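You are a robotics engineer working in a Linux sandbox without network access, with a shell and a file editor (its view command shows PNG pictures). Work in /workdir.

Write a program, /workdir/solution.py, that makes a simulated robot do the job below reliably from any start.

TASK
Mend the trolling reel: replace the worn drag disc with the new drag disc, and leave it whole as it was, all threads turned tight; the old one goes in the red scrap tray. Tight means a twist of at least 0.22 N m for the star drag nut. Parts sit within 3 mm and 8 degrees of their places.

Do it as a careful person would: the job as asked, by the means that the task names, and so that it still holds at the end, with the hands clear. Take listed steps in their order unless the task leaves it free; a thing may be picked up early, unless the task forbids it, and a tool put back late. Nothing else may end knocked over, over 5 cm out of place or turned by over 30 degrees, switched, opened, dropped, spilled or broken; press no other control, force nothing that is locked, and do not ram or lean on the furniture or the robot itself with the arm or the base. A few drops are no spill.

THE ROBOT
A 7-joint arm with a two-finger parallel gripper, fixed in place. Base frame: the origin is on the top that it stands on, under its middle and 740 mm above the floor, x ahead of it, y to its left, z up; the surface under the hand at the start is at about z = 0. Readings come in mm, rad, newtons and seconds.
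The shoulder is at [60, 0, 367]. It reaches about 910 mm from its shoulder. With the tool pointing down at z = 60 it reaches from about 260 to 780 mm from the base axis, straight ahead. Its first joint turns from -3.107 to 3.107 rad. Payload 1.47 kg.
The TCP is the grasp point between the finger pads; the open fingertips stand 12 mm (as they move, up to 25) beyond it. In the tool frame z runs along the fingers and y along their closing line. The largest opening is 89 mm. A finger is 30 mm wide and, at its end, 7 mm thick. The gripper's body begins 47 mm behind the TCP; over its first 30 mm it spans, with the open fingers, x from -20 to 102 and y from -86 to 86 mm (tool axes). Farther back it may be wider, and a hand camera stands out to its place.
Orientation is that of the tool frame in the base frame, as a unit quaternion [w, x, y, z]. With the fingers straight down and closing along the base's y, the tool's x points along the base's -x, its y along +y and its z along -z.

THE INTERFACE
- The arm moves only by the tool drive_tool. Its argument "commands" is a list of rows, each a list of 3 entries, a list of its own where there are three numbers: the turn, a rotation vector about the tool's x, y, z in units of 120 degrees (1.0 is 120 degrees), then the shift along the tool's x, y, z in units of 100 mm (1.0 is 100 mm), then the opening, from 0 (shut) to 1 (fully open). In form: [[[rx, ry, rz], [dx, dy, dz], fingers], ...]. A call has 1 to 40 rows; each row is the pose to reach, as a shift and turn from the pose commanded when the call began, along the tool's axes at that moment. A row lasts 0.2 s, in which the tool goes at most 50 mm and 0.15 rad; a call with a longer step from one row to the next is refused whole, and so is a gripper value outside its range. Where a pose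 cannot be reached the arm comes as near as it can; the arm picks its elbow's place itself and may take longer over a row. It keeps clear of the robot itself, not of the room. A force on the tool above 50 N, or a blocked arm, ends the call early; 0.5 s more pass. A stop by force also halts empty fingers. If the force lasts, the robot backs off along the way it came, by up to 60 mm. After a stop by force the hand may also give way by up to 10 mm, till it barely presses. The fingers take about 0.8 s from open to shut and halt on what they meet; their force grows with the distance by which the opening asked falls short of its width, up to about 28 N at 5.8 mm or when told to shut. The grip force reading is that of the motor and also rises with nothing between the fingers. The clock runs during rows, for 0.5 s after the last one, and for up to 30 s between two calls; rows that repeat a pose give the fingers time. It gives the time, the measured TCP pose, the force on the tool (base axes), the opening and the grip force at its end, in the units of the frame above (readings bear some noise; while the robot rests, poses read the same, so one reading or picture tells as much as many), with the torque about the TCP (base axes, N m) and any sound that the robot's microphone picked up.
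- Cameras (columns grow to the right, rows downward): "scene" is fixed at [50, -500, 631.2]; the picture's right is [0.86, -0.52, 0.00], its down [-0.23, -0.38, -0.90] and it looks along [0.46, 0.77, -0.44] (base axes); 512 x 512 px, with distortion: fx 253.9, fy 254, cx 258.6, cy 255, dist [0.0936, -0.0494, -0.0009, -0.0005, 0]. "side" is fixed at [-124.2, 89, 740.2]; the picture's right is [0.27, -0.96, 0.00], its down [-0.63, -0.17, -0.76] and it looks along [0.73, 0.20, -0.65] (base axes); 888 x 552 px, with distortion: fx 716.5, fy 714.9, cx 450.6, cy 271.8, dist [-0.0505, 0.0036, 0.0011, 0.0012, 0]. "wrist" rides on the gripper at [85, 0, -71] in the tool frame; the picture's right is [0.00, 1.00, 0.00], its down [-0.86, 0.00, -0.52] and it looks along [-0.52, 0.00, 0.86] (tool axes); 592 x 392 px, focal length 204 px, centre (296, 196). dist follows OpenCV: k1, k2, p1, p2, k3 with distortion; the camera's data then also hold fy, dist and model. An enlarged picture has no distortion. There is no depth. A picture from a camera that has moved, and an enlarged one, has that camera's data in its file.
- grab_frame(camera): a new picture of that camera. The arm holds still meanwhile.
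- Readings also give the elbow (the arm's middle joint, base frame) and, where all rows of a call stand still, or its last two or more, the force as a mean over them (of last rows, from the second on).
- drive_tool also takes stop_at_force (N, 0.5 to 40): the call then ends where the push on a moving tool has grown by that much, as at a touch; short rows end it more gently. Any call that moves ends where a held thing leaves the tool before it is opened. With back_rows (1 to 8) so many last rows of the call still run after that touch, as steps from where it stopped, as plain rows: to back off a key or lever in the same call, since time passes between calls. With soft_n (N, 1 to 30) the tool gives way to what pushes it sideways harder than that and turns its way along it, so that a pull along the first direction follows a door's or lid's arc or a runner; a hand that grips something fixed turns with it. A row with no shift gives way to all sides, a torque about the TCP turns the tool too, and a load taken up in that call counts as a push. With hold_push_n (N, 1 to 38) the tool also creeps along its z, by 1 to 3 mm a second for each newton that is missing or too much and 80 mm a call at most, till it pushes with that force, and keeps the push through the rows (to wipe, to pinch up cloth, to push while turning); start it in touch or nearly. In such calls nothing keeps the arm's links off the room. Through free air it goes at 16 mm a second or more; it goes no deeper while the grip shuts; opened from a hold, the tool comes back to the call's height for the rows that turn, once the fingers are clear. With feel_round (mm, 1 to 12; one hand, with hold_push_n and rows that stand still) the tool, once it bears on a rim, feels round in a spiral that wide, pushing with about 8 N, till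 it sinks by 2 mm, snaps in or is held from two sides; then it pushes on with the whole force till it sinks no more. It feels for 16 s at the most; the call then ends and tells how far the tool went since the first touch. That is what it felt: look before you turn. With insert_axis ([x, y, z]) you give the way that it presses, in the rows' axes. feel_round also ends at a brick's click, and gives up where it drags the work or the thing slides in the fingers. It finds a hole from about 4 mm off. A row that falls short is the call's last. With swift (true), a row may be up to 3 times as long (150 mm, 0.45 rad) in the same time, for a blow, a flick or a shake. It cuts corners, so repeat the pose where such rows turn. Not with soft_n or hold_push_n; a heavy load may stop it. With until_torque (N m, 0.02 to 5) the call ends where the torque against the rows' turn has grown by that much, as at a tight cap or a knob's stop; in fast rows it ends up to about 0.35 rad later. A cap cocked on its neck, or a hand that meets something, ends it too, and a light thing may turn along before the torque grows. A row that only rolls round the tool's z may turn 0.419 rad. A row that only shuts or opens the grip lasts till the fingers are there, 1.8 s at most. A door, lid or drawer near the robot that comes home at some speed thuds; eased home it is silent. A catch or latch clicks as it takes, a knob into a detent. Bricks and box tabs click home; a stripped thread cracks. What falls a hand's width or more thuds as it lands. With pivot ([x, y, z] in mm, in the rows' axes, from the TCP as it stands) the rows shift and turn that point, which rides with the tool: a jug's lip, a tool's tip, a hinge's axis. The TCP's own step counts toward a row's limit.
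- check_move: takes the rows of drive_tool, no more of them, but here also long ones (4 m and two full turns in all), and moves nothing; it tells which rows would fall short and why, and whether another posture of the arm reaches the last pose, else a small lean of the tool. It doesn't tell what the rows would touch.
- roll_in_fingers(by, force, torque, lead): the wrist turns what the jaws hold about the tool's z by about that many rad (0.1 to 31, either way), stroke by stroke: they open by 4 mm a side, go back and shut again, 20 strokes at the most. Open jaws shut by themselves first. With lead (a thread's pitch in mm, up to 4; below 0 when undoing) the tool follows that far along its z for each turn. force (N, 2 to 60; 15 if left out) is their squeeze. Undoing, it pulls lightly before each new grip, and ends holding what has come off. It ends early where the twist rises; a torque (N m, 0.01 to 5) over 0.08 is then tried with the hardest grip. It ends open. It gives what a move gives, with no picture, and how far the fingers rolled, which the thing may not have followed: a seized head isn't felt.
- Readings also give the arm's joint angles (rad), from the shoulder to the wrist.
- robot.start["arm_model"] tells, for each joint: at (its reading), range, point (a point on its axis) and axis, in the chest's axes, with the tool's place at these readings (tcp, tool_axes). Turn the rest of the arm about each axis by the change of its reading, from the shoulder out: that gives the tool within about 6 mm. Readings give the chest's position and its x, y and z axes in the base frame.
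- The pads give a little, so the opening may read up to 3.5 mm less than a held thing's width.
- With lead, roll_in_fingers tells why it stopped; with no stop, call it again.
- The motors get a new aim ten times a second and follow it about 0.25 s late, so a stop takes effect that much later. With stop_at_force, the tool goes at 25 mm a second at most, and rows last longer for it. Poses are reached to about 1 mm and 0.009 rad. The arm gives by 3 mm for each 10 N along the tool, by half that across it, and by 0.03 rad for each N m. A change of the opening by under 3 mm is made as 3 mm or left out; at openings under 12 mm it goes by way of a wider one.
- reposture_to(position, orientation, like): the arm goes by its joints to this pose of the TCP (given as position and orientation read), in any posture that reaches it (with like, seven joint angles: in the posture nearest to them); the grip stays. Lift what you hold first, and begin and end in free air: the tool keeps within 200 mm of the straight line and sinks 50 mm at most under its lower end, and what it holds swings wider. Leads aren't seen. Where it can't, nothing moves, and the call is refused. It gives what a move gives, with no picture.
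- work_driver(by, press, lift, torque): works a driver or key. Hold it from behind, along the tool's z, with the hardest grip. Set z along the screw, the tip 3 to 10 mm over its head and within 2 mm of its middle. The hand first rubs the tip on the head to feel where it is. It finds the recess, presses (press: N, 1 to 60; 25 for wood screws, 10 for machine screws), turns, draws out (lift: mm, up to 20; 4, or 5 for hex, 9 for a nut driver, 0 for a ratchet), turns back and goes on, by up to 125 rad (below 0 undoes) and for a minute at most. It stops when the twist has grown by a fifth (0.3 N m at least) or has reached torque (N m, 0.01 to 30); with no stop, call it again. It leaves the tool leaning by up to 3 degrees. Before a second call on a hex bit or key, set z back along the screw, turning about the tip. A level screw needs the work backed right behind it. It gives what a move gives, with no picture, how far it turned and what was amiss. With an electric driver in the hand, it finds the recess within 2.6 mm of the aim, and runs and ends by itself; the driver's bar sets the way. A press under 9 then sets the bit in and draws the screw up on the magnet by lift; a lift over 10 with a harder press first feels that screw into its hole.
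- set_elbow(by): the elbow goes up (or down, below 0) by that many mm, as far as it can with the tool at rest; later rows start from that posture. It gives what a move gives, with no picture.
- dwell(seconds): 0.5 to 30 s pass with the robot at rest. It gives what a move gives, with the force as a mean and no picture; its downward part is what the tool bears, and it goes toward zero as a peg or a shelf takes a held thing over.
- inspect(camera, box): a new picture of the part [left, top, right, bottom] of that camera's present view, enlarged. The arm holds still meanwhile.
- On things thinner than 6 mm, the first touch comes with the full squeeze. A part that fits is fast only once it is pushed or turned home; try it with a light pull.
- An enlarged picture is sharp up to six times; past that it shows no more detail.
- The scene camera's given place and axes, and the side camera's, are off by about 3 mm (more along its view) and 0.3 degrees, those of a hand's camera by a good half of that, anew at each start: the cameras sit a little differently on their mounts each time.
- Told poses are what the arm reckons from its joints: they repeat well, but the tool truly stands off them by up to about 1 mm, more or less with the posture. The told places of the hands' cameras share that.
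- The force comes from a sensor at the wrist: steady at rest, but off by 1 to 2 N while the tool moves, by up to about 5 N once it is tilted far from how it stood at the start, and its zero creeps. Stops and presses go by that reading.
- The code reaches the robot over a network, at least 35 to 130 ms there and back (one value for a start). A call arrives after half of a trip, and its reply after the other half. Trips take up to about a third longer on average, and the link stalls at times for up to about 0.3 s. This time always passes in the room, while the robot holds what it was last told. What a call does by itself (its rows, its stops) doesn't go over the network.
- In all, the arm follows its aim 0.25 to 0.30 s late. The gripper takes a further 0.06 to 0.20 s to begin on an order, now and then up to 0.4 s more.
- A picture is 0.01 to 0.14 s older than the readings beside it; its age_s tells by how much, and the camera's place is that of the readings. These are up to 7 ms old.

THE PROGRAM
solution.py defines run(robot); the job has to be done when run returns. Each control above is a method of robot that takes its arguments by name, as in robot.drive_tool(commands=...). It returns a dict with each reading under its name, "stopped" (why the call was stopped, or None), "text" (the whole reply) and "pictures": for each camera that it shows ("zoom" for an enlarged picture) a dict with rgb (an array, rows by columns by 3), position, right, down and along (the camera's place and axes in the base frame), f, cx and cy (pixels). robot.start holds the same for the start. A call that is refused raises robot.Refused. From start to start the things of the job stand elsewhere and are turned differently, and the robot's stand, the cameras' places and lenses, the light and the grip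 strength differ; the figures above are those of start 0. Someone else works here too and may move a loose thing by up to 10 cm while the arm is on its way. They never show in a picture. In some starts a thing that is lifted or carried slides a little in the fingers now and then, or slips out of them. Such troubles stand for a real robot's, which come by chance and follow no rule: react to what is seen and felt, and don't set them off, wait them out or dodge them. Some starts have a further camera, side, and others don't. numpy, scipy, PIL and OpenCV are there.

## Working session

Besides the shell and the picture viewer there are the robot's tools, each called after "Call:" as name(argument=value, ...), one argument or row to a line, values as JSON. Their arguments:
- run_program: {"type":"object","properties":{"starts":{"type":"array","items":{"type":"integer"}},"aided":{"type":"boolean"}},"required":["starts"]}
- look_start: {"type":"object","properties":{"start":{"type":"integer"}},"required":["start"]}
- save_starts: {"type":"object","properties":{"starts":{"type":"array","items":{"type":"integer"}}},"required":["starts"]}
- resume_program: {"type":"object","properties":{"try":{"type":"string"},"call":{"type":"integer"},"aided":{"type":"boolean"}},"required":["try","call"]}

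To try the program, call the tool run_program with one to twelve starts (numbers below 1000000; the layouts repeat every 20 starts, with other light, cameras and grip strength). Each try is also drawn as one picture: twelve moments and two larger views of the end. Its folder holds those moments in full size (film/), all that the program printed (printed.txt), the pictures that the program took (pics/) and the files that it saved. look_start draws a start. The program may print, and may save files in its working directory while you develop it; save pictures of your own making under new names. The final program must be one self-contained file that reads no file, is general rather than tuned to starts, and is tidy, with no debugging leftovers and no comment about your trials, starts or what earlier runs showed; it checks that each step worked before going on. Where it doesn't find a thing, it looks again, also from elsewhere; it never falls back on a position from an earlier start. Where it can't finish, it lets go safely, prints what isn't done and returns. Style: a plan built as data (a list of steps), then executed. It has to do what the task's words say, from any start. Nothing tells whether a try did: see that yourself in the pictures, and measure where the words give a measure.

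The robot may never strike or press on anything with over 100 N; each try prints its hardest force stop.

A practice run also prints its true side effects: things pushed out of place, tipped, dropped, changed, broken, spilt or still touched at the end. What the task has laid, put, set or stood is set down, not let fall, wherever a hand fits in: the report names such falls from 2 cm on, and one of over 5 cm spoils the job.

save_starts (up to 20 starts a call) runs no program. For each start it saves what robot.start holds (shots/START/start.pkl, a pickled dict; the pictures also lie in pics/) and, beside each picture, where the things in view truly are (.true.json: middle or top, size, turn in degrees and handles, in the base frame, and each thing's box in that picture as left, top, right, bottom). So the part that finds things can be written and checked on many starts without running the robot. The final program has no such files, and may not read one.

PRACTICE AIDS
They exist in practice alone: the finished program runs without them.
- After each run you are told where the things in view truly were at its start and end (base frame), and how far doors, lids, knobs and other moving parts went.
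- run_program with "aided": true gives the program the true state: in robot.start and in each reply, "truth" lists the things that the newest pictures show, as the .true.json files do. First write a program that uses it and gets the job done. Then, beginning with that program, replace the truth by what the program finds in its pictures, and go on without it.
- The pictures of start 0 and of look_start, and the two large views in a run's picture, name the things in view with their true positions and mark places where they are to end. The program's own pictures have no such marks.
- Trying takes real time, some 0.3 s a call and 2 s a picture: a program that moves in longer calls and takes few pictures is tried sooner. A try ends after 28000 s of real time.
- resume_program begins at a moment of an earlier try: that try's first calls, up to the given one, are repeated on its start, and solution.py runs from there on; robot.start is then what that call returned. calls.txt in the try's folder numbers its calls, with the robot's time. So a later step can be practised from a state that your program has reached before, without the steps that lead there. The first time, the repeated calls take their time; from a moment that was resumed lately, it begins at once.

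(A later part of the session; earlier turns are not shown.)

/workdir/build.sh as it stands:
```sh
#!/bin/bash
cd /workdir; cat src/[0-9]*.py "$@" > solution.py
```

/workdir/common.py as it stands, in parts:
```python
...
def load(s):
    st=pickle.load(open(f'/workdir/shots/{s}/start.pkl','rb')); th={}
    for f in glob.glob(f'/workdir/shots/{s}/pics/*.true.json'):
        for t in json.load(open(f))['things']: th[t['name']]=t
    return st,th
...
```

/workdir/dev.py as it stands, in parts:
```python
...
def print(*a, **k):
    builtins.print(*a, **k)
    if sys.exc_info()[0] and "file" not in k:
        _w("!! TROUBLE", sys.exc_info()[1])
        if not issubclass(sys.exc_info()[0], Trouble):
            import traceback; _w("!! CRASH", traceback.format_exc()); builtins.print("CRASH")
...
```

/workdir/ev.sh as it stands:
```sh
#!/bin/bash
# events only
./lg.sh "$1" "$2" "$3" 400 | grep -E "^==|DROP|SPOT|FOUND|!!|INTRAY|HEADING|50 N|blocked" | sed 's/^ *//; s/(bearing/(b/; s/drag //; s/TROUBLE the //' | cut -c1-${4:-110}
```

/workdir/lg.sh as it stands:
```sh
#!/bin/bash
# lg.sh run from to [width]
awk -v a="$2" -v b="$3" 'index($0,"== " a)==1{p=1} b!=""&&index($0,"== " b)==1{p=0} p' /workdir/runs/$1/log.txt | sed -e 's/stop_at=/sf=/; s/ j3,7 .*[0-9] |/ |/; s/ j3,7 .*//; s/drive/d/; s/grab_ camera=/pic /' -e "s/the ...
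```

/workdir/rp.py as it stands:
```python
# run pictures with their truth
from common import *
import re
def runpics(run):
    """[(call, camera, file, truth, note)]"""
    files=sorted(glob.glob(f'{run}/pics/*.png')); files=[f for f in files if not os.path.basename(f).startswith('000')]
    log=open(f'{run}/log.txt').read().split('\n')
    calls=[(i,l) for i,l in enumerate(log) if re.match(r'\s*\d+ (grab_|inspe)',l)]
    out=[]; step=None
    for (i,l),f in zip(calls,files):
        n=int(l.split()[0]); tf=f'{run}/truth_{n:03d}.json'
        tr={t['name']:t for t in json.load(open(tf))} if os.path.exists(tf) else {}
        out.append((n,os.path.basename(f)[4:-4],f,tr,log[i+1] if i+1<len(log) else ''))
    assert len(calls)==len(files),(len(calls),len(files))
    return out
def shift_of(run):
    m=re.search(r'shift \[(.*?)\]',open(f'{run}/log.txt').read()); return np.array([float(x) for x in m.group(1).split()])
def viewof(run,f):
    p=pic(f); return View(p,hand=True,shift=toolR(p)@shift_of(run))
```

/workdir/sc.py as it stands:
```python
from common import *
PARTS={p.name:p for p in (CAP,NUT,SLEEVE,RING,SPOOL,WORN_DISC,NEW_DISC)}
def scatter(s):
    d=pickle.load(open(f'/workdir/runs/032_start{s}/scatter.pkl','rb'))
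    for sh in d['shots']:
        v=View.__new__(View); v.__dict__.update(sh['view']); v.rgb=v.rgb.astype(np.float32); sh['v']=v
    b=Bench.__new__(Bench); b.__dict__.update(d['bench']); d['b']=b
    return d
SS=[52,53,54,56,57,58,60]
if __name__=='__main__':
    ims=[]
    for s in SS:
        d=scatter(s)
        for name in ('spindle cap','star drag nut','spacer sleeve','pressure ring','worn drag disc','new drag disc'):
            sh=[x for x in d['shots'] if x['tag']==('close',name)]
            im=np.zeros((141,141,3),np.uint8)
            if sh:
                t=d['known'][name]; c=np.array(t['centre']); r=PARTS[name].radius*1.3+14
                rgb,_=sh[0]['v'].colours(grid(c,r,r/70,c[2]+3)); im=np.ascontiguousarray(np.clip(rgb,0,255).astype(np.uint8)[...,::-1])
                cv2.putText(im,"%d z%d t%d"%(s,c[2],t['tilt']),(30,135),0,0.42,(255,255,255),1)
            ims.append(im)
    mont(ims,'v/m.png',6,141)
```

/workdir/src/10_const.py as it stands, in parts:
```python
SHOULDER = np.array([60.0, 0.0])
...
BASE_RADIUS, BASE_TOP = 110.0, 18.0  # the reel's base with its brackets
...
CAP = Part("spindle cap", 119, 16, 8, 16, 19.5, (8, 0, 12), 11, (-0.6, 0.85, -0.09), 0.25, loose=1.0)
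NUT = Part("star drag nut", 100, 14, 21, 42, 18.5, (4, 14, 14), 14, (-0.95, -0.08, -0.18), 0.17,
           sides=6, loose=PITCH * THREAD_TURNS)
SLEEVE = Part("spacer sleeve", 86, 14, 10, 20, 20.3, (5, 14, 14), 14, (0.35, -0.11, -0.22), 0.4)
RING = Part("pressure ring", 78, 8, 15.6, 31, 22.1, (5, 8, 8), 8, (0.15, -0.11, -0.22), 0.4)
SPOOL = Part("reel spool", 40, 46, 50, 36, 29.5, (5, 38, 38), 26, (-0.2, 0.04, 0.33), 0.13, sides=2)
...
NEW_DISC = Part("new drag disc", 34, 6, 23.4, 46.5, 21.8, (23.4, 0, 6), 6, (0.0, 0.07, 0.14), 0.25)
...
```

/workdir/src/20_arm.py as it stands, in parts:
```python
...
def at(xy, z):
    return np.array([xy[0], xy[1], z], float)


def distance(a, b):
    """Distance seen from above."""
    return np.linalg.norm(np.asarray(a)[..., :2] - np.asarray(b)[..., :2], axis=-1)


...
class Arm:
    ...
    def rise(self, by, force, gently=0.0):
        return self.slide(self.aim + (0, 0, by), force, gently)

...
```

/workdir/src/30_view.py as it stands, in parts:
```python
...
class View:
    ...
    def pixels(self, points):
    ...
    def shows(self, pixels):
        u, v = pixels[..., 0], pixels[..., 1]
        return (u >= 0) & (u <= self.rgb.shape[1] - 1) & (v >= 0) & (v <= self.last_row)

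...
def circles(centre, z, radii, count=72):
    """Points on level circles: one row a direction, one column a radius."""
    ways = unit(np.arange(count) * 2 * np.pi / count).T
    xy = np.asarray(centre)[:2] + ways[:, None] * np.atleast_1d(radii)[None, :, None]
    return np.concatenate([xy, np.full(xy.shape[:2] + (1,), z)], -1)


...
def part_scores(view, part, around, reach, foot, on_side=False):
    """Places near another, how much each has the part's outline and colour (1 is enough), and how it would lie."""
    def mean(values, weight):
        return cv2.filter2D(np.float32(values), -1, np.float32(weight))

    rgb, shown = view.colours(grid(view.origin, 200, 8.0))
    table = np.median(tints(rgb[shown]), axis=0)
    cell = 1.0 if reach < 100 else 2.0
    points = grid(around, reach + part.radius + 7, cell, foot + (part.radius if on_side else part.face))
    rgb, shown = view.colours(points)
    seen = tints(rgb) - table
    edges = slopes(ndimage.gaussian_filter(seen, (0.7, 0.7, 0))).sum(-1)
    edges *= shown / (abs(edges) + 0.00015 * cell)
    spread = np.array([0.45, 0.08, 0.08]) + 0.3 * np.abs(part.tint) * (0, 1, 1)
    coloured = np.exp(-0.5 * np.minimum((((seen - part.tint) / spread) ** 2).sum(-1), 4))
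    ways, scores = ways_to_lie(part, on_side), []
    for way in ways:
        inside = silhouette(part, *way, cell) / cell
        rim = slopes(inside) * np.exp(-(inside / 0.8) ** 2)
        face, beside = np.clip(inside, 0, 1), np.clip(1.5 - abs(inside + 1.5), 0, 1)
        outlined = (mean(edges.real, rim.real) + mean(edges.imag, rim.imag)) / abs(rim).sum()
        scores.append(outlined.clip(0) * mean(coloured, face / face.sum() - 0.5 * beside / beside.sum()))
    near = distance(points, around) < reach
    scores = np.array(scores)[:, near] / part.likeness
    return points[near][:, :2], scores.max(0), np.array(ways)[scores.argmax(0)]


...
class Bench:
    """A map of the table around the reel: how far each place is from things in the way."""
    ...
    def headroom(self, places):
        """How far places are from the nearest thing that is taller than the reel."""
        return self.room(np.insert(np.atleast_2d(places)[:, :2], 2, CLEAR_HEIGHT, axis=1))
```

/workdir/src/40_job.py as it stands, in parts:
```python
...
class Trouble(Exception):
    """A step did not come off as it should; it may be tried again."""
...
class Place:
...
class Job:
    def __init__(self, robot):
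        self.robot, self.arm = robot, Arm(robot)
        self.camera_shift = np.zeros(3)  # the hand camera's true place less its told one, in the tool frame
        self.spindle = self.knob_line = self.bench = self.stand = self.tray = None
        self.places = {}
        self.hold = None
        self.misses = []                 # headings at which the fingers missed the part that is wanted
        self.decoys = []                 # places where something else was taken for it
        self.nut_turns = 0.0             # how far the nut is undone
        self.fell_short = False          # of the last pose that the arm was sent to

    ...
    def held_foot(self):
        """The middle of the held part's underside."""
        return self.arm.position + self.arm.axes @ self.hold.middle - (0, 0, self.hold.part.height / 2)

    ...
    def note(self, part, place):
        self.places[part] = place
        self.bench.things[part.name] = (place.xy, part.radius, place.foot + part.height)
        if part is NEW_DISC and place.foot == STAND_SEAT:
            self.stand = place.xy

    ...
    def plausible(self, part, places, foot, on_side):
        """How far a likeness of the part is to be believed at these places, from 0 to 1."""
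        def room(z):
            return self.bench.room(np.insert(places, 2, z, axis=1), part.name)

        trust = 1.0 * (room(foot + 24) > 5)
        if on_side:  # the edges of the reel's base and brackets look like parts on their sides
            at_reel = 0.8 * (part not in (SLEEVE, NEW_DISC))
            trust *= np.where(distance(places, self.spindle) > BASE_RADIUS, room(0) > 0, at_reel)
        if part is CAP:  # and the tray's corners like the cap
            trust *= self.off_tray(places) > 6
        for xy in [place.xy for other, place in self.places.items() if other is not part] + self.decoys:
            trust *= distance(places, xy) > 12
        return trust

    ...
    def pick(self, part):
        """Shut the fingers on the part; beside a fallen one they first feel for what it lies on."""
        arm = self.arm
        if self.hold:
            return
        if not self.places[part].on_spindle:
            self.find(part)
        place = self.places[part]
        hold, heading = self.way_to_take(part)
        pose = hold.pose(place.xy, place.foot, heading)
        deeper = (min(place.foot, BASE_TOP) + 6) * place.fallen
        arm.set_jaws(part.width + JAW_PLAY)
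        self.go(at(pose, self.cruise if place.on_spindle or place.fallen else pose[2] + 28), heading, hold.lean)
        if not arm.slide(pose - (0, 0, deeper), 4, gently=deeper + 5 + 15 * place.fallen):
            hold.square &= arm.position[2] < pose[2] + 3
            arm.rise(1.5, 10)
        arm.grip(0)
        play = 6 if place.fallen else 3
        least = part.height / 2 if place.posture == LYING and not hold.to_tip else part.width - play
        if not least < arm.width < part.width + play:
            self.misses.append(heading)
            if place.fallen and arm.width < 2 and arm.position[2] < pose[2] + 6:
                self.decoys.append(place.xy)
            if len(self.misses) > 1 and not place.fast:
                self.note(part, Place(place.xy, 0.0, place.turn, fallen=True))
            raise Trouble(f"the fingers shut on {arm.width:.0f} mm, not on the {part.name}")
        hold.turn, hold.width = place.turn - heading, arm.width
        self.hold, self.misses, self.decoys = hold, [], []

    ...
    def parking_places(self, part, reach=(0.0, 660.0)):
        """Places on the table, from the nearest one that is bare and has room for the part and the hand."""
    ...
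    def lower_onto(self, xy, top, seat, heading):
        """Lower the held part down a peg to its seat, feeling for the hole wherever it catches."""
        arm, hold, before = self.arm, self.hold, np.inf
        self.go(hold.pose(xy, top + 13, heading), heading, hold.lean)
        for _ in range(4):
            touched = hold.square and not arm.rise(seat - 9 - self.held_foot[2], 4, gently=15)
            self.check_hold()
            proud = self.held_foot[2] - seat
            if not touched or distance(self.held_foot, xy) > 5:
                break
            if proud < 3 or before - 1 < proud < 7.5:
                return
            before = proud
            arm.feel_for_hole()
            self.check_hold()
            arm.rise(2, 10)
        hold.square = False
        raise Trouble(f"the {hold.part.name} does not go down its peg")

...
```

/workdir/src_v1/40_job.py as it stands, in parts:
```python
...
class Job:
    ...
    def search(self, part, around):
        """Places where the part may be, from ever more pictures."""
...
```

```bash
cd /workdir; cat ds.py; ./ev.sh 040_start174 "take off the pres" "" | head -60
```

```text
# dataset of wrist pictures with truth
from sc import *
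from rp import runpics, viewof
def build():
    out=[]
    for s in SS:
        d=scatter(s)
        for sh in d['shots']:
            out.append(dict(run='032_%d'%s,view=sh['view'],truth=dict(d['known']),spindle=d['spindle'],bench=d['bench']))
    for run in sorted(glob.glob('runs/02[34]_*')):
        st=sorted(glob.glob(run+'/state_*.pkl'))
        st=pickle.load(open(st[0],'rb')); k=0
        for n,cam,f,tr,nx in runpics(run):
            if cam!='wrist' or n<20 or not tr: continue
            k+=1
            if '023' in run and (k%2 or k>60): continue
            v=viewof(run,f); dd=dict(v.__dict__); dd['rgb']=v.rgb.astype(np.uint8)
            out.append(dict(run=run[5:]+'_c%d'%n,view=dd,truth=tr,spindle=st['spindle'],bench=st['bench']))
    pickle.dump(out,open('v/ds.pkl','wb')); print(len(out))
def dataset():
    D=pickle.load(open('/workdir/v/ds.pkl','rb'))
    for x in D:
        v=View.__new__(View); v.__dict__.update(x['view']); v.rgb=v.rgb.astype(np.float32); x['v']=v
        b=Bench.__new__(Bench); b.__dict__.update(x['bench']); x['b']=b
    return D
if __name__=='__main__':
    build()
    D=dataset(); import collections
    S=collections.defaultdict(list)
    for x in D:
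        v=x['v']; 
        pts=grid(v.origin,200,8.0); rgb,sh=v.colours(pts); ref=np.median(np.log(rgb[sh]+15),0)
        for name,p in PARTS.items():
            t=x['truth'].get(name)
            if not t or t['centre'][2]>30 or 25<t['tilt']<155: continue
            c=np.array(t['centre']); off=distance(c,v.origin)/(v.origin[2]-c[2])
            if off>0.7: continue
            r={CAP:4,NUT:9,SLEEVE:7.5,RING:10,SPOOL:28}.get(p,14)
            rgb,sh=v.colours(circles(c,c[2]-p.height/2+p.face,[r],24))
            if not sh.all(): continue
            m=np.median(np.log(rgb[:,0]+15),0)-ref
            S[name].append([m.mean(),m[0]-m[1],m[1]-m[2]])
        S['table'].append([ref.mean(),ref[0]-ref[1],ref[1]-ref[2]])
    for k,a in S.items():
        q=np.percentile(a,[3,50,97],axis=0); print(k,len(a),'L',q[:,0],'RG',q[:,1],'GB',q[:,2])
== take off the pressure ring
HEADING -49 (b -49) [ 0.   0.  22.1]
SPOT pressure ring 1.97 (array([ 267., -242.]), 0.0, 0)
FOUND pressure ring [ 266.9 -242.2] foot 0.0 turn 0 posture 0
HEADING -120 (b -49) [ 9.   0.  21.5]
DROP on edge pressure ring
== fit the pressure ring
SPOT pressure ring 0.89 (array([ 152., -445.]), 0.0, 1)
SPOT pressure ring 0.84 (array([ 151., -446.]), 0.0, 1)
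SPOT pressure ring 0.96 (array([ 154., -445.]), 0.0, 1)
SPOT pressure ring 0.61 (array([ 151., -446.]), 0.0, 1)
SPOT pressure ring 0.66 (array([ 157., -446.]), 0.0, 1)
SPOT pressure ring 0.56 (array([ 151., -446.]), 0.0, 1)
SPOT pressure ring 0.56 (array([ 151., -446.]), 0.0, 1)
SPOT pressure ring 0.51 (array([ 157., -442.]), 0.0, 1)
SPOT pressure ring 1.09 (array([ 435., -300.]), 66, 1)
SPOT pressure ring 0.79 (array([ 420., -306.]), 66, 1)
SPOT pressure ring 0.83 (array([ 489., -258.]), 0.0, 1)
SPOT pressure ring 0.60 (array([ 490., -265.]), 18.0, 1)
SPOT pressure ring 0.92 (array([ 521., -296.]), 18.0, 1)
SPOT pressure ring 0.20 (array([ 506., -273.]), 0.0, 1)
SPOT pressure ring 0.66 (array([ 157., -442.]), 0.0, 1)
SPOT pressure ring 0.76 (array([ 597., -280.]), 0.0, 1)
!! pressure ring is not to be seen
SPOT pressure ring 0.95 (array([ 152., -445.]), 0.0, 1)
SPOT pressure ring 0.89 (array([ 151., -444.]), 0.0, 1)
SPOT pressure ring 0.97 (array([ 154., -445.]), 0.0, 1)
SPOT pressure ring 0.61 (array([ 151., -444.]), 0.0, 1)
SPOT pressure ring 0.65 (array([ 157., -444.]), 0.0, 1)
SPOT pressure ring 0.69 (array([ 151., -446.]), 0.0, 1)
SPOT pressure ring 0.50 (array([ 151., -444.]), 0.0, 1)
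SPOT pressure ring 0.52 (array([ 157., -440.]), 0.0, 1)
SPOT pressure ring 1.13 (array([ 435., -298.]), 66, 1)
SPOT pressure ring 0.86 (array([ 420., -306.]), 66, 1)
SPOT pressure ring 0.73 (array([ 497., -266.]), 0.0, 1)
SPOT pressure ring 0.88 (array([ 523., -296.]), 18.0, 1)
SPOT pressure ring 0.18 (array([ 507., -278.]), 0.0, 1)
SPOT pressure ring 0.58 (array([ 157., -444.]), 0.0, 1)
SPOT pressure ring 0.68 (array([ 597., -282.]), 0.0, 1)
!! pressure ring is not to be seen
SPOT pressure ring 0.84 (array([ 152., -445.]), 0.0, 1)
SPOT pressure ring 0.83 (array([ 151., -444.]), 0.0, 1)
SPOT pressure ring 0.97 (array([ 154., -445.]), 0.0, 1)
SPOT pressure ring 0.56 (array([ 151., -446.]), 0.0, 1)
SPOT pressure ring 0.64 (array([ 157., -444.]), 0.0, 1)
SPOT pressure ring 0.59 (array([ 151., -446.]), 0.0, 1)
SPOT pressure ring 0.44 (array([ 193., -654.]), 0.0, 1)
SPOT pressure ring 0.60 (array([ 155., -444.]), 0.0, 1)
SPOT pressure ring 1.08 (array([ 435., -300.]), 66, 1)
SPOT pressure ring 0.75 (array([ 422., -307.]), 66, 1)
SPOT pressure ring 0.84 (array([ 489., -258.]), 0.0, 1)
SPOT pressure ring 0.60 (array([ 490., -265.]), 18.0, 1)
SPOT pressure ring 0.87 (array([ 523., -296.]), 0.0, 1)
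SPOT pressure ring 0.22 (array([ 504., -275.]), 0.0, 1)
SPOT pressure ring 0.65 (array([ 157., -444.]), 0.0, 1)
SPOT pressure ring 0.74 (array([ 597., -280.]), 0.0, 1)
!! pressure ring is not to be seen
SPOT pressure ring 0.89 (array([ 152., -445.]), 0.0, 1)
SPOT pressure ring 0.91 (array([ 151., -444.]), 0.0, 1)
SPOT pressure ring 0.97 (array([ 154., -445.]), 0.0, 1)
```

```bash
cd /workdir; python3 - <<'E'
import re
p='src/30_view.py'; s=open(p).read()
s=s.replace("""    spread = np.array([0.45, 0.08, 0.08]) + 0.3 * np.abs(part.tint) * (0, 1, 1)
""","""    shading = 0.75 if on_side else 0.45  # a round side is lit unevenly
    spread = np.array([shading, 0.08, 0.08]) + 0.3 * np.abs(part.tint) * (0, 1, 1)
""")
open(p,'w').write(s)
p='src/40_job.py'; s=open(p).read()
s=s.replace("arm.rise(seat - 9 - self.held_foot[2], 4, gently=15)","arm.rise(seat - 11 - self.held_foot[2], 4, gently=17)")
s=s.replace("""        self.decoys = []                 # places where something else was taken for it
""","""        self.decoys = []                 # places where something else was taken for it
        self.searches = 0                # how often it has been sought in vain
""")
s=s.replace("""        \"\"\"How far a likeness of the part is to be believed at these places, from 0 to 1.\"\"\"
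""","""        \"\"\"How much a likeness of the part counts at these places; on open table, more after each vain search.\"\"\"
""")
s=s.replace("""        trust = 1.0 * (room(foot + 24) > 5)
        if on_side:  # the edges of the reel's base and brackets look like parts on their sides
            at_reel = 0.8 * (part not in (SLEEVE, NEW_DISC))
            trust *= np.where(distance(places, self.spindle) > BASE_RADIUS, room(0) > 0, at_reel)
""","""        at_reel = distance(places, self.spindle) < BASE_RADIUS
        open_table = (room(0) > 0) & ~at_reel
        trust = (room(foot + 24) > 5) * (1 + 0.3 * min(self.searches, 2) * open_table)
        if on_side:  # the edges of the reel's base and brackets look like parts on their sides
            trust *= open_table + 0.8 * at_reel * (part not in (SLEEVE, NEW_DISC))
""")
s=s.replace("""            self.decoys = []
            raise Trouble(f"the {part.name} is not to be seen")""","""            self.decoys, self.searches = [], self.searches + 1
            raise Trouble(f"the {part.name} is not to be seen")""")
s=s.replace("self.hold, self.misses, self.decoys = hold, [], []","self.hold, self.misses, self.decoys, self.searches = hold, [], [], 0")
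open(p,'w').write(s)
E
./build.sh dev.py
cat > edge3.py <<'E'
from ds import *
run='runs/040_start174'; p=RING; c=np.array((152,-445,15.6)); k=0
for n,cam,f,tr,nx in runpics(run):
    if cam!='wrist': continue
    v=viewof(run,f)
    if distance(v.origin,c)<120 and n>200 and v.shows(v.pixels(circles(c,c[2],25,8))).all():
        pts,sc,w=part_scores(v,p,c,30,0,True); print(n,v.origin[2].round(),sc.max().round(2),pts[sc.argmax()].round()); k+=1
        if k>9: break
E
python3 edge3.py; python3 edge2.py
```

```text
203 235.0 0.97 [ 152. -446.]
205 340.0 0.92 [ 151. -444.]
207 235.0 1.12 [ 154. -445.]
209 340.0 0.72 [ 151. -445.]
211 340.0 0.74 [ 156. -446.]
213 449.0 0.66 [ 152. -446.]
215 450.0 0.55 [ 152. -446.]
217 450.0 0.76 [ 156. -444.]
236 235.0 1.06 [ 152. -445.]
238 340.0 0.97 [ 152. -445.]
star drag nut
  slope 0.45 z450 ['1.10 d2 t60', '0.44 d4 t42']
  slope 0.59 z450 ['1.86 d0 t53', '0.29 d6 t24']
  slope 0.70 z450 ['1.90 d2 t60', '0.33 d6 t30']
  slope 0.80 z340 ['1.57 d3 t53', '0.32 d0 t48']
  slope 0.97 z449 ['0.94 d2 t45', '0.32 d8 t12']
  slope 1.14 z450 ['1.62 d11 t45', '0.24 d4 t12']
new drag disc
  slope 0.19 z448 ['2.03 d3 t112', '0.62 d14 t0']
  slope 0.25 z339 ['1.97 d3 t112', '0.66 d14 t0']
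  slope 0.26 z449 ['1.80 d3 t112', '0.69 d14 t0']
  slope 0.33 z449 ['2.26 d4 t120', '0.42 d12 t0']
  slope 0.45 z339 ['2.27 d6 t120', '0.33 d10 t0']
  slope 0.49 z449 ['1.86 d4 t120', '0.53 d15 t0']
  slope 0.60 z449 ['1.05 d15 t90', '0.74 d6 t0']
  slope 0.66 z449 ['1.57 d7 t128', '0.40 d8 t0']
pressure ring
  slope 0.08 z234 ['1.90 d0 t142', '0.34 d11 t0']
  slope 0.13 z449 ['1.79 d0 t142', '0.21 d9 t0']
  slope 0.18 z339 ['1.82 d0 t142', '0.23 d9 t0']
  slope 0.23 z450 ['1.72 d3 t142', '0.36 d8 t0']
  slope 0.25 z449 ['1.85 d3 t142', '0.21 d6 t0']
  slope 0.25 z450 ['1.54 d3 t135', '0.37 d6 t0']
  slope 0.30 z241 ['1.66 d3 t135', '0.16 d11 t0']
  slope 0.31 z340 ['1.50 d3 t135', '0.35 d6 t0']
star drag nut []
   foot,wide (0, np.False_) [0.39 0.35 0.28 0.22] ('032_52', array([418., 273.])) ('024_start46_c137', array([166., 560.]))
   foot,wide (0, np.True_) [1.   0.94 0.8  0.57] ('032_52', array([ 95., 169.])) ('032_57', array([418., 280.]))
   foot,wide (18, np.False_) [1.31 0.81 0.44 0.02] ('023_start21_c183', array([380., 238.])) ('023_start24_c226', array([259., 180.]))
   foot,wide (18, np.True_) [1.82 1.42 1.2  1.07] ('032_60', array([383., 355.])) ('032_60', array([384., 351.]))
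spacer sleeve [1.6, 1.18, 1.82, 1.55, 1.46, 1.34, 1.96, 1.34, 1.36]
   foot,wide (0, np.False_) [1.22 1.12 0.78 0.13] ('024_start46_c137', array([167., 567.])) ('023_start21_c183', array([418., 276.]))
   foot,wide (0, np.True_) [1.34 1.14 1.1  0.87] ('032_52', array([415., 283.])) ('032_58', array([603., 154.]))
   foot,wide (18, np.False_) [1.35 1.23 1.1  0.01] ('023_start20_c208', array([302., 285.])) ('023_start24_c272', array([414., 175.]))
   foot,wide (18, np.True_) [1.56 1.46 1.27 1.08] ('032_58', array([463., 287.])) ('032_52', array([413., 285.]))
pressure ring []
   foot,wide (0, np.False_) [0.58 0.35 0.3  0.21] ('024_start46_c137', array([163., 564.])) ('032_52', array([425., 291.]))
   foot,wide (0, np.True_) [0.98 0.9  0.63 0.49] ('032_57', array([605., 386.])) ('032_52', array([507., 511.]))
   foot,wide (18, np.False_) [0.97 0.8  0.43 0.01] ('023_start20_c208', array([375., 356.])) ('023_start24_c226', array([334., 255.]))
   foot,wide (18, np.True_) [1.27 1.22 1.16 1.01] ('032_60', array([386., 355.])) ('032_60', array([385., 357.]))
worn drag disc []
   foot,wide (0, np.False_) [0.94 0.74 0.68 0.53] ('024_start43_c233', array([ 250., -409.])) ('023_start21_c223', array([415., 255.]))
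   foot,wide (0, np.True_) [1.28 1.1  0.99 0.85] ('032_58', array([649., 159.])) ('032_56', array([474., 207.]))
   foot,wide (18, np.False_) [1.01 0.93 0.7  0.05] ('032_54', array([ 355., -317.])) ('023_start24_c226', array([335., 248.]))
   foot,wide (18, np.True_) [1.37 1.28 1.13 0.97] ('032_57', array([332., 356.])) ('032_58', array([379., 355.]))
new drag disc []
   foot,wide (0, np.False_) [1.55 1.43 1.16 0.76] ('024_start48_c254', array([381., 114.])) ('023_start21_c183', array([333., 218.]))
   foot,wide (0, np.True_) [1.48 1.4  1.37 1.29] ('032_53', array([296., 174.])) ('032_53', array([288., 173.]))
   foot,wide (18, np.False_) [1.58 1.46 1.27 0.11] ('023_start20_c208', array([313., 341.])) ('024_start48_c254', array([373., 108.]))
   foot,wide (18, np.True_) [1.56 1.53 1.46 1.39] ('032_54', array([ 421., -223.])) ('032_60', array([388., 394.]))
```

```bash
cd /workdir; python3 - <<'E'
p='src/30_view.py'; s=open(p).read()
s=s.replace("""    shading = 0.75 if on_side else 0.45  # a round side is lit unevenly
    spread = np.array([shading, 0.08, 0.08]) + 0.3 * np.abs(part.tint) * (0, 1, 1)
""","""    spread = np.array([0.45, 0.08, 0.08]) + 0.3 * np.abs(part.tint) * (0, 1, 1)
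""")
open(p,'w').write(s)
E
./build.sh dev.py; python3 edge3.py; python3 edge2.py | tail -26 | grep -A2 -E "^[a-z]" | cut -c1-130
```

```text
203 235.0 0.84 [ 152. -446.]
205 340.0 0.82 [ 151. -444.]
207 235.0 0.97 [ 154. -445.]
209 340.0 0.58 [ 151. -446.]
211 340.0 0.64 [ 156. -446.]
213 449.0 0.57 [ 152. -446.]
215 450.0 0.46 [ 152. -446.]
217 450.0 0.67 [ 156. -444.]
236 235.0 0.91 [ 152. -446.]
238 340.0 0.85 [ 151. -444.]
star drag nut []
   foot,wide (0, np.False_) [0.24 0.22 0.2  0.18] ('032_53', array([449., 149.])) ('024_start45_c155', array([ 98., 422.]))
   foot,wide (0, np.True_) [0.84 0.72 0.46 0.34] ('032_52', array([ 95., 169.])) ('032_56', array([533., 278.]))
--
spacer sleeve [1.59, 1.17, 1.85, 1.57, 1.46, 1.34, 1.99, 1.33, 1.32]
   foot,wide (0, np.False_) [1.16 1.06 0.73 0.12] ('024_start46_c137', array([167., 567.])) ('023_start21_c183', array([418., 276.
   foot,wide (0, np.True_) [1.23 1.13 0.87 0.63] ('032_52', array([415., 283.])) ('032_58', array([603., 154.]))
--
pressure ring []
   foot,wide (0, np.False_) [0.56 0.3  0.27 0.19] ('024_start46_c137', array([163., 564.])) ('032_52', array([425., 291.]))
   foot,wide (0, np.True_) [0.95 0.87 0.58 0.44] ('032_57', array([605., 386.])) ('032_52', array([460., 403.]))
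--
worn drag disc []
   foot,wide (0, np.False_) [0.55 0.5  0.43 0.31] ('032_54', array([ 350., -280.])) ('024_start43_c233', array([ 250., -409.]))
   foot,wide (0, np.True_) [0.87 0.83 0.76 0.58] ('023_start23_c274', array([  85., -415.])) ('032_56', array([476., 207.]))
--
new drag disc []
   foot,wide (0, np.False_) [1.49 1.13 0.92 0.68] ('023_start21_c183', array([333., 218.])) ('024_start46_c137', array([116., 613.
   foot,wide (0, np.True_) [1.46 1.33 1.25 1.13] ('032_53', array([294., 174.])) ('032_56', array([506., 124.]))
```

```bash
cd /workdir; cat > pk.py <<'E'
from ds import *
seen={}
for run in sorted(glob.glob('runs/0[23]*_start*')):
    n=int(run.split('start')[1]); st=sorted(glob.glob(run+'/state_*.pkl'))
    if not st or run<'runs/022': continue
    s=pickle.load(open(st[0],'rb'))
    if 'tall' not in s['bench'] or 'spindle cap' not in s['places']: continue
    seen[n%20]=(run,s)
for k in sorted(seen):
    run,s=seen[k]; out=[]
    for lo in (0.0,350.0):
        j=Job.__new__(Job); j.spindle=s['spindle']; b=Bench.__new__(Bench); b.__dict__.update(s['bench']); b.things=dict(b.things); j.bench=b; j.places={}
        o=[]
        for p in (CAP,NUT,SLEEVE,RING,SPOOL):
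            xy=j.parking_places(p,(lo,660.0))[0]; o.append((distance(xy,SHOULDER),b.room(at(xy,0),p.name)[0]-max(60,p.radius+45),distance(xy,j.spindle),b.headroom(xy)[0])); j.note(p,Place(xy,0.0))
        o=np.array(o); out.append("r%3.0f-%3.0f room%+4.0f way%3.0f head%3.0f"%(o[:,0].min(),o[:,0].max(),o[:,1].min(),o[:,2].max(),o[:,3].min()))
    print(k,run[5:],' | '.join(out))
E
python3 pk.py
```

```text
0 039_start160 r296-531 room  +0 way266 head186 | r352-533 room  +1 way274 head186
1 039_start161 r271-461 room  +0 way296 head215 | r351-466 room  +0 way297 head129
2 039_start162 r326-502 room  -0 way280 head230 | r354-502 room  -1 way301 head245
3 039_start163 r279-503 room  +0 way286 head157 | r353-503 room  -3 way296 head235
4 039_start164 r301-495 room  +1 way286 head172 | r351-544 room  -4 way304 head141
5 039_start165 r272-397 room  +1 way276 head186 | r352-663 room  -1 way299 head167
6 039_start166 r337-474 room  +1 way272 head146 | r356-515 room  -1 way299 head154
7 039_start167 r291-483 room  +1 way272 head219 | r350-565 room  +0 way272 head258
8 039_start168 r303-500 room  +0 way290 head146 | r352-604 room  -5 way287 head127
9 039_start169 r307-436 room  -0 way294 head138 | r351-542 room  -0 way301 head126
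10 033_start70 r427-645 room  +1 way266 head215 | r445-658 room  -0 way278 head232
11 024_start51 r292-470 room  +1 way220 head131 | r351-524 room  -0 way299 head197
12 032_start52 r270-459 room  +0 way296 head213 | r350-560 room  -7 way308 head254
13 032_start53 r276-435 room  +0 way296 head216 | r350-505 room  -0 way279 head126
14 033_start74 r331-539 room  -0 way276 head198 | r396-623 room  +0 way301 head277
15 032_start55 r277-517 room  -1 way301 head215 | r357-640 room  +0 way286 head128
16 032_start56 r291-484 room  +1 way218 head141 | r369-572 room  -0 way291 head230
17 032_start57 r318-445 room  -0 way284 head152 | r350-445 room  -0 way298 head141
18 032_start58 r278-501 room  -0 way217 head137 | r367-509 room  -0 way294 head269
19 032_start59 r276-485 room  -7 way302 head202 | r354-502 room -27 way276 head121
```

```bash
cd /workdir; ./build.sh dev.py; python3 -c "import solution" && echo ok; awk 'length>120' src/*.py | wc -l
```

```text
ok
0
```

Call:
run_program(
  starts=[180,181,182,183,184,185,186,187,188,189,190,191],
)

```text
start 180: the program ran to its end; ended at 564 s after 290 calls; force stops 0; side effects: none; picture: runs/041_start180/film.png
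truly, at the start (base frame, mm): new drag disc middle [502.0, 216.0, 17.0], turned -30.0 degrees; reel spool middle [380.0, 285.0, 63.0], turned 0.0 degrees; pressure ring middle [380.0, 285.0, 82.0], turned 0.0 degrees; spacer sleeve middle [380.0, 285.0, 93.0], turned 0.0 degrees; star drag nut middle [380.0, 285.0, 107.0], turned 0.0 degrees; spindle cap middle [380.0, 285.0, 127.0], turned 0.0 degrees; red scrap tray inside top [692.0, 269.0, 4.0], turned -23.0 degrees; peg stand middle [502.0, 216.0, 12.0], turned -30.0 degrees
truly, at the end (base frame, mm): new drag disc middle [380.0, 285.0, 37.0], turned -105.0 degrees; reel spool middle [380.0, 285.0, 63.0], turned 0.0 degrees; pressure ring middle [380.0, 285.0, 82.0], turned 0.0 degrees; spacer sleeve middle [380.0, 285.0, 93.0], turned 0.0 degrees; star drag nut middle [380.0, 285.0, 107.0], turned 59.0 degrees; spindle cap middle [380.0, 285.0, 127.0], turned 0.0 degrees; worn drag disc middle [695.0, 272.0, 7.0], turned 102.0 degrees; red scrap tray inside top [692.0, 269.0, 4.0], turned -23.0 degrees; leaflet middle [480.0, 503.0, 133.0], turned -16.0 degrees; peg stand middle [502.0, 216.0, 12.0], turned -30.0 degrees; red scrap tray middle [692.0, 269.0, 11.0], turned -23.0 degrees
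The reel is mended.

start 181: the program ran to its end; ended at 618 s after 311 calls; force stops 1, the hardest at 50 N; side effects: none; picture: runs/041_start181/film.png
truly, at the start (base frame, mm): new drag disc middle [536.0, 239.0, 17.0], turned 3.0 degrees; reel spool middle [330.0, 285.0, 63.0], turned 0.0 degrees; pressure ring middle [330.0, 285.0, 82.0], turned 0.0 degrees; spacer sleeve middle [330.0, 285.0, 93.0], turned 0.0 degrees; star drag nut middle [330.0, 285.0, 107.0], turned 0.0 degrees; spindle cap middle [330.0, 285.0, 127.0], turned 0.0 degrees; red scrap tray inside top [667.0, 361.0, 4.0], turned -3.0 degrees; leaflet middle [352.0, 506.0, 133.0], turned 1.0 degrees
truly, at the end (base frame, mm): new drag disc middle [330.0, 285.0, 37.0], turned 23.0 degrees; reel spool middle [330.0, 285.0, 63.0], turned 0.0 degrees; pressure ring middle [330.0, 285.0, 82.0], turned 0.0 degrees; spacer sleeve middle [330.0, 285.0, 93.0], turned 20.0 degrees; star drag nut middle [330.0, 285.0, 107.0], turned 55.0 degrees; spindle cap middle [330.0, 285.0, 127.0], turned 0.0 degrees; worn drag disc middle [667.0, 363.0, 7.0], turned 128.0 degrees; red scrap tray inside top [667.0, 361.0, 4.0], turned -3.0 degrees; leaflet middle [352.0, 506.0, 133.0], turned 1.0 degrees; peg stand middle [536.0, 239.0, 12.0], turned 3.0 degrees
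fit the spool: the reel spool slipped out of the fingers
The reel is mended.

start 182: the program ran to its end; ended at 557 s after 291 calls; force stops 0; side effects: none; picture: runs/041_start182/film.png
truly, at the start (base frame, mm): new drag disc middle [274.0, -542.0, 17.0], turned -85.0 degrees; reel spool middle [285.0, -330.0, 63.0], turned -90.0 degrees; pressure ring middle [285.0, -330.0, 82.0], turned -90.0 degrees; spacer sleeve middle [285.0, -330.0, 93.0], turned -90.0 degrees; star drag nut middle [285.0, -330.0, 107.0], turned -90.0 degrees; spindle cap middle [285.0, -330.0, 127.0], turned -90.0 degrees; red scrap tray inside top [214.0, -694.0, 4.0], turned -76.0 degrees; leaflet middle [507.0, -312.0, 133.0], turned -79.0 degrees; peg stand middle [274.0, -542.0, 12.0], turned -85.0 degrees
truly, at the end (base frame, mm): new drag disc middle [285.0, -330.0, 37.0], turned -58.0 degrees; reel spool middle [285.0, -330.0, 63.0], turned -90.0 degrees; pressure ring middle [285.0, -331.0, 82.0], turned -90.0 degrees; spacer sleeve middle [285.0, -331.0, 93.0], turned -91.0 degrees; star drag nut middle [285.0, -330.0, 107.0], turned -31.0 degrees; spindle cap middle [285.0, -330.0, 127.0], turned -91.0 degrees; worn drag disc middle [213.0, -695.0, 7.0], turned -127.0 degrees; red scrap tray inside top [214.0, -694.0, 4.0], turned -76.0 degrees; leaflet middle [507.0, -312.0, 133.0], turned -79.0 degrees; peg stand middle [274.0, -542.0, 12.0], turned -85.0 degrees
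The reel is mended.

start 183: the program ran to its end; ended at 585 s after 292 calls; force stops 0; side effects: none; picture: runs/041_start183/film.png
truly, at the start (base frame, mm): new drag disc middle [230.0, -495.0, 17.0], turned -106.0 degrees; reel spool middle [285.0, -330.0, 63.0], turned -90.0 degrees; pressure ring middle [285.0, -330.0, 82.0], turned -90.0 degrees; spacer sleeve middle [285.0, -330.0, 93.0], turned -90.0 degrees; star drag nut middle [285.0, -330.0, 107.0], turned -90.0 degrees; spindle cap middle [285.0, -330.0, 127.0], turned -90.0 degrees; red scrap tray inside top [267.0, -670.0, 4.0], turned -69.0 degrees; leaflet middle [543.0, -305.0, 133.0], turned -93.0 degrees
truly, at the end (base frame, mm): new drag disc middle [285.0, -330.0, 37.0], turned 180.0 degrees; reel spool middle [285.0, -330.0, 63.0], turned -90.0 degrees; pressure ring middle [285.0, -330.0, 82.0], turned -90.0 degrees; spacer sleeve middle [285.0, -330.0, 93.0], turned -90.0 degrees; star drag nut middle [285.0, -330.0, 107.0], turned -35.0 degrees; spindle cap middle [285.0, -330.0, 127.0], turned -90.0 degrees; worn drag disc middle [266.0, -670.0, 7.0], turned -149.0 degrees; red scrap tray inside top [267.0, -670.0, 4.0], turned -69.0 degrees; leaflet middle [543.0, -305.0, 133.0], turned -93.0 degrees; peg stand middle [230.0, -495.0, 12.0], turned -106.0 degrees; red scrap tray middle [267.0, -670.0, 11.0], turned -69.0 degrees
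take off the pressure ring: the pressure ring slipped out of the fingers
The reel is mended.

start 184: the program ran to its end; ended at 654 s after 309 calls; force stops 0; side effects: none; picture: runs/041_start184/film.png
truly, at the start (base frame, mm): new drag disc middle [511.0, 120.0, 17.0], turned -12.0 degrees; reel spool middle [330.0, 185.0, 63.0], turned 0.0 degrees; pressure ring middle [330.0, 185.0, 82.0], turned 0.0 degrees; spacer sleeve middle [330.0, 185.0, 93.0], turned 0.0 degrees; star drag nut middle [330.0, 185.0, 107.0], turned 0.0 degrees; spindle cap middle [330.0, 185.0, 127.0], turned 0.0 degrees; red scrap tray inside top [663.0, 278.0, 4.0], turned 15.0 degrees; leaflet middle [365.0, 473.0, 133.0], turned -1.0 degrees
truly, at the end (base frame, mm): new drag disc middle [331.0, 185.0, 37.0], turned -38.0 degrees; reel spool middle [330.0, 185.0, 63.0], turned -2.0 degrees; pressure ring middle [331.0, 185.0, 82.0], turned -1.0 degrees; spacer sleeve middle [330.0, 185.0, 93.0], turned -1.0 degrees; star drag nut middle [330.0, 185.0, 107.0], turned 59.0 degrees; spindle cap middle [330.0, 185.0, 127.0], turned 0.0 degrees; worn drag disc middle [660.0, 279.0, 7.0], turned 69.0 degrees; red scrap tray inside top [663.0, 278.0, 4.0], turned 15.0 degrees; peg stand middle [511.0, 120.0, 12.0], turned -12.0 degrees; leaflet middle [365.0, 473.0, 133.0], turned -1.0 degrees
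take off the spool: the reel spool slipped out of the fingers
The reel is mended.

start 185: the program ran to its end; ended at 557 s after 282 calls; force stops 0; side effects: none; picture: runs/041_start185/film.png
truly, at the start (base frame, mm): new drag disc middle [558.0, 307.0, 17.0], turned -8.0 degrees; reel spool middle [380.0, 285.0, 63.0], turned 0.0 degrees; pressure ring middle [380.0, 285.0, 82.0], turned 0.0 degrees; spacer sleeve middle [380.0, 285.0, 93.0], turned 0.0 degrees; star drag nut middle [380.0, 285.0, 107.0], turned 0.0 degrees; spindle cap middle [380.0, 285.0, 127.0], turned 0.0 degrees; red scrap tray inside top [561.0, 131.0, 4.0], turned 27.0 degrees; red scrap tray middle [561.0, 131.0, 11.0], turned 27.0 degrees
truly, at the end (base frame, mm): new drag disc middle [380.0, 285.0, 37.0], turned 2.0 degrees; reel spool middle [380.0, 285.0, 63.0], turned 0.0 degrees; pressure ring middle [380.0, 285.0, 82.0], turned 0.0 degrees; spacer sleeve middle [380.0, 285.0, 93.0], turned 0.0 degrees; star drag nut middle [380.0, 285.0, 107.0], turned 52.0 degrees; spindle cap middle [380.0, 285.0, 127.0], turned 0.0 degrees; worn drag disc middle [561.0, 131.0, 7.0], turned -14.0 degrees; red scrap tray inside top [561.0, 131.0, 4.0], turned 27.0 degrees; leaflet middle [447.0, 506.0, 133.0], turned -7.0 degrees; peg stand middle [558.0, 307.0, 12.0], turned -8.0 degrees; red scrap tray middle [561.0, 131.0, 11.0], turned 27.0 degrees
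The reel is mended.

start 186: the program ran to its end; ended at 578 s after 292 calls; force stops 0; side effects: none; picture: runs/041_start186/film.png
truly, at the start (base frame, mm): new drag disc middle [184.0, 627.0, 17.0], turned 58.0 degrees; reel spool middle [102.0, 506.0, 63.0], turned 45.0 degrees; pressure ring middle [102.0, 506.0, 82.0], turned 45.0 degrees; spacer sleeve middle [102.0, 506.0, 93.0], turned 45.0 degrees; star drag nut middle [102.0, 506.0, 107.0], turned 45.0 degrees; spindle cap middle [102.0, 506.0, 127.0], turned 45.0 degrees; red scrap tray inside top [344.0, 558.0, 4.0], turned 38.0 degrees; red scrap tray middle [344.0, 558.0, 11.0], turned 38.0 degrees; peg stand middle [184.0, 627.0, 12.0], turned 58.0 degrees
truly, at the end (base frame, mm): new drag disc middle [102.0, 506.0, 37.0], turned 139.0 degrees; reel spool middle [102.0, 506.0, 63.0], turned 46.0 degrees; pressure ring middle [102.0, 506.0, 82.0], turned 45.0 degrees; spacer sleeve middle [102.0, 505.0, 93.0], turned 45.0 degrees; star drag nut middle [102.0, 506.0, 107.0], turned 84.0 degrees; spindle cap middle [102.0, 506.0, 127.0], turned 43.0 degrees; worn drag disc middle [343.0, 561.0, 7.0], turned 130.0 degrees; red scrap tray inside top [344.0, 558.0, 4.0], turned 38.0 degrees; leaflet middle [-112.0, 633.0, 133.0], turned 56.0 degrees; peg stand middle [184.0, 627.0, 12.0], turned 58.0 degrees; red scrap tray middle [344.0, 558.0, 11.0], turned 38.0 degrees
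The reel is mended.

start 187: the program ran to its end; ended at 558 s after 290 calls; force stops 0; side effects: none; picture: runs/041_start187/film.png
truly, at the start (base frame, mm): new drag disc middle [502.0, 336.0, 17.0], turned -18.0 degrees; reel spool middle [330.0, 285.0, 63.0], turned 0.0 degrees; pressure ring middle [330.0, 285.0, 82.0], turned 0.0 degrees; spacer sleeve middle [330.0, 285.0, 93.0], turned 0.0 degrees; star drag nut middle [330.0, 285.0, 107.0], turned 0.0 degrees; spindle cap middle [330.0, 285.0, 127.0], turned 0.0 degrees; red scrap tray inside top [695.0, 225.0, 4.0], turned 14.0 degrees; leaflet middle [263.0, 551.0, 133.0], turned 6.0 degrees; peg stand middle [502.0, 336.0, 12.0], turned -18.0 degrees
truly, at the end (base frame, mm): new drag disc middle [330.0, 285.0, 37.0], turned 67.0 degrees; reel spool middle [330.0, 285.0, 63.0], turned 0.0 degrees; pressure ring middle [330.0, 285.0, 82.0], turned 0.0 degrees; spacer sleeve middle [330.0, 285.0, 93.0], turned 0.0 degrees; star drag nut middle [330.0, 285.0, 107.0], turned 41.0 degrees; spindle cap middle [330.0, 285.0, 127.0], turned 0.0 degrees; worn drag disc middle [695.0, 230.0, 7.0], turned 71.0 degrees; red scrap tray inside top [696.0, 225.0, 4.0], turned 14.0 degrees; leaflet middle [263.0, 551.0, 133.0], turned 6.0 degrees; peg stand middle [502.0, 336.0, 12.0], turned -18.0 degrees
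The reel is mended.

start 188: the program ran to its end; ended at 590 s after 299 calls; force stops 0; side effects: none; picture: runs/041_start188/film.png
truly, at the start (base frame, mm): new drag disc middle [499.0, 121.0, 17.0], turned 32.0 degrees; reel spool middle [330.0, 185.0, 63.0], turned 0.0 degrees; pressure ring middle [330.0, 185.0, 82.0], turned 0.0 degrees; spacer sleeve middle [330.0, 185.0, 93.0], turned 0.0 degrees; star drag nut middle [330.0, 185.0, 107.0], turned 0.0 degrees; spindle cap middle [330.0, 185.0, 127.0], turned 0.0 degrees; red scrap tray inside top [674.0, 105.0, 4.0], turned 8.0 degrees; leaflet middle [405.0, 458.0, 133.0], turned 2.0 degrees; peg stand middle [499.0, 121.0, 12.0], turned 32.0 degrees
truly, at the end (base frame, mm): new drag disc middle [330.0, 185.0, 37.0], turned -24.0 degrees; reel spool middle [330.0, 185.0, 63.0], turned 0.0 degrees; pressure ring middle [330.0, 185.0, 82.0], turned 0.0 degrees; spacer sleeve middle [330.0, 185.0, 93.0], turned 0.0 degrees; star drag nut middle [330.0, 185.0, 107.0], turned 58.0 degrees; spindle cap middle [330.0, 185.0, 127.0], turned 0.0 degrees; worn drag disc middle [672.0, 109.0, 7.0], turned 81.0 degrees; red scrap tray inside top [674.0, 105.0, 4.0], turned 8.0 degrees; peg stand middle [499.0, 121.0, 12.0], turned 32.0 degrees; leaflet middle [405.0, 458.0, 133.0], turned 2.0 degrees
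fit the spool: the reel spool slipped out of the fingers
The reel is mended.

start 189: the program ran to its end; ended at 578 s after 287 calls; force stops 0; side effects: none; picture: runs/041_start189/film.png
truly, at the start (base frame, mm): new drag disc middle [499.0, 171.0, 17.0], turned 12.0 degrees; reel spool middle [330.0, 235.0, 63.0], turned 0.0 degrees; pressure ring middle [330.0, 235.0, 82.0], turned 0.0 degrees; spacer sleeve middle [330.0, 235.0, 93.0], turned 0.0 degrees; star drag nut middle [330.0, 235.0, 107.0], turned 0.0 degrees; spindle cap middle [330.0, 235.0, 127.0], turned 0.0 degrees; red scrap tray inside top [705.0, 286.0, 4.0], turned 9.0 degrees; leaflet middle [459.0, 490.0, 133.0], turned -5.0 degrees; peg stand middle [499.0, 171.0, 12.0], turned 12.0 degrees
truly, at the end (base frame, mm): new drag disc middle [330.0, 235.0, 37.0], turned 85.0 degrees; reel spool middle [330.0, 235.0, 63.0], turned -1.0 degrees; pressure ring middle [330.0, 235.0, 82.0], turned 0.0 degrees; spacer sleeve middle [330.0, 235.0, 93.0], turned 0.0 degrees; star drag nut middle [330.0, 235.0, 107.0], turned 60.0 degrees; spindle cap middle [330.0, 235.0, 127.0], turned 0.0 degrees; worn drag disc middle [705.0, 287.0, 7.0], turned 86.0 degrees; red scrap tray inside top [705.0, 286.0, 4.0], turned 9.0 degrees; peg stand middle [499.0, 171.0, 12.0], turned 12.0 degrees; leaflet middle [459.0, 490.0, 133.0], turned -5.0 degrees
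The reel is mended.

start 190: the program ran to its end; ended at 593 s after 311 calls; force stops 0; side effects: none; picture: runs/041_start190/film.png
truly, at the start (base frame, mm): new drag disc middle [312.0, 344.0, 17.0], turned -107.0 degrees; reel spool middle [285.0, 570.0, 63.0], turned -90.0 degrees; pressure ring middle [285.0, 570.0, 82.0], turned -90.0 degrees; spacer sleeve middle [285.0, 570.0, 93.0], turned -90.0 degrees; star drag nut middle [285.0, 570.0, 107.0], turned -90.0 degrees; spindle cap middle [285.0, 570.0, 127.0], turned -90.0 degrees; red scrap tray inside top [403.0, 227.0, 4.0], turned -94.0 degrees; red scrap tray middle [403.0, 227.0, 11.0], turned -94.0 degrees; bulk line spool middle [540.0, 10.0, 27.0], turned -90.0 degrees; peg stand middle [312.0, 344.0, 12.0], turned -107.0 degrees
truly, at the end (base frame, mm): new drag disc middle [285.0, 570.0, 37.0], turned 35.0 degrees; reel spool middle [285.0, 570.0, 63.0], turned -53.0 degrees; pressure ring middle [285.0, 570.0, 82.0], turned -88.0 degrees; spacer sleeve middle [285.0, 570.0, 93.0], turned -90.0 degrees; star drag nut middle [285.0, 570.0, 107.0], turned 26.0 degrees; spindle cap middle [285.0, 570.0, 127.0], turned -89.0 degrees; worn drag disc middle [407.0, 228.0, 7.0], turned 104.0 degrees; red scrap tray inside top [403.0, 227.0, 4.0], turned -94.0 degrees; leaflet middle [574.0, 540.0, 133.0], turned -89.0 degrees; peg stand middle [312.0, 344.0, 12.0], turned -107.0 degrees
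screw the nut tight: the star drag nut does not go down its peg
The reel is mended.

start 191: the program ran to its end; ended at 565 s after 280 calls; force stops 0; side effects: none; picture: runs/041_start191/film.png
truly, at the start (base frame, mm): new drag disc middle [496.0, 332.0, 17.0], turned -27.0 degrees; reel spool middle [330.0, 285.0, 63.0], turned 0.0 degrees; pressure ring middle [330.0, 285.0, 82.0], turned 0.0 degrees; spacer sleeve middle [330.0, 285.0, 93.0], turned 0.0 degrees; star drag nut middle [330.0, 285.0, 107.0], turned 0.0 degrees; spindle cap middle [330.0, 285.0, 127.0], turned 0.0 degrees; red scrap tray inside top [665.0, 301.0, 4.0], turned 3.0 degrees; leaflet middle [348.0, 523.0, 133.0], turned -9.0 degrees; peg stand middle [496.0, 332.0, 12.0], turned -27.0 degrees
truly, at the end (base frame, mm): new drag disc middle [331.0, 285.0, 37.0], turned -3.0 degrees; reel spool middle [330.0, 285.0, 63.0], turned 0.0 degrees; pressure ring middle [331.0, 285.0, 82.0], turned 0.0 degrees; spacer sleeve middle [330.0, 285.0, 93.0], turned 0.0 degrees; star drag nut middle [330.0, 285.0, 107.0], turned 58.0 degrees; spindle cap middle [330.0, 285.0, 127.0], turned 0.0 degrees; worn drag disc middle [666.0, 304.0, 7.0], turned 122.0 degrees; red scrap tray inside top [665.0, 301.0, 4.0], turned 3.0 degrees; leaflet middle [348.0, 523.0, 133.0], turned -9.0 degrees; peg stand middle [496.0, 332.0, 12.0], turned -27.0 degrees; red scrap tray middle [665.0, 301.0, 11.0], turned 3.0 degrees
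The reel is mended.
```

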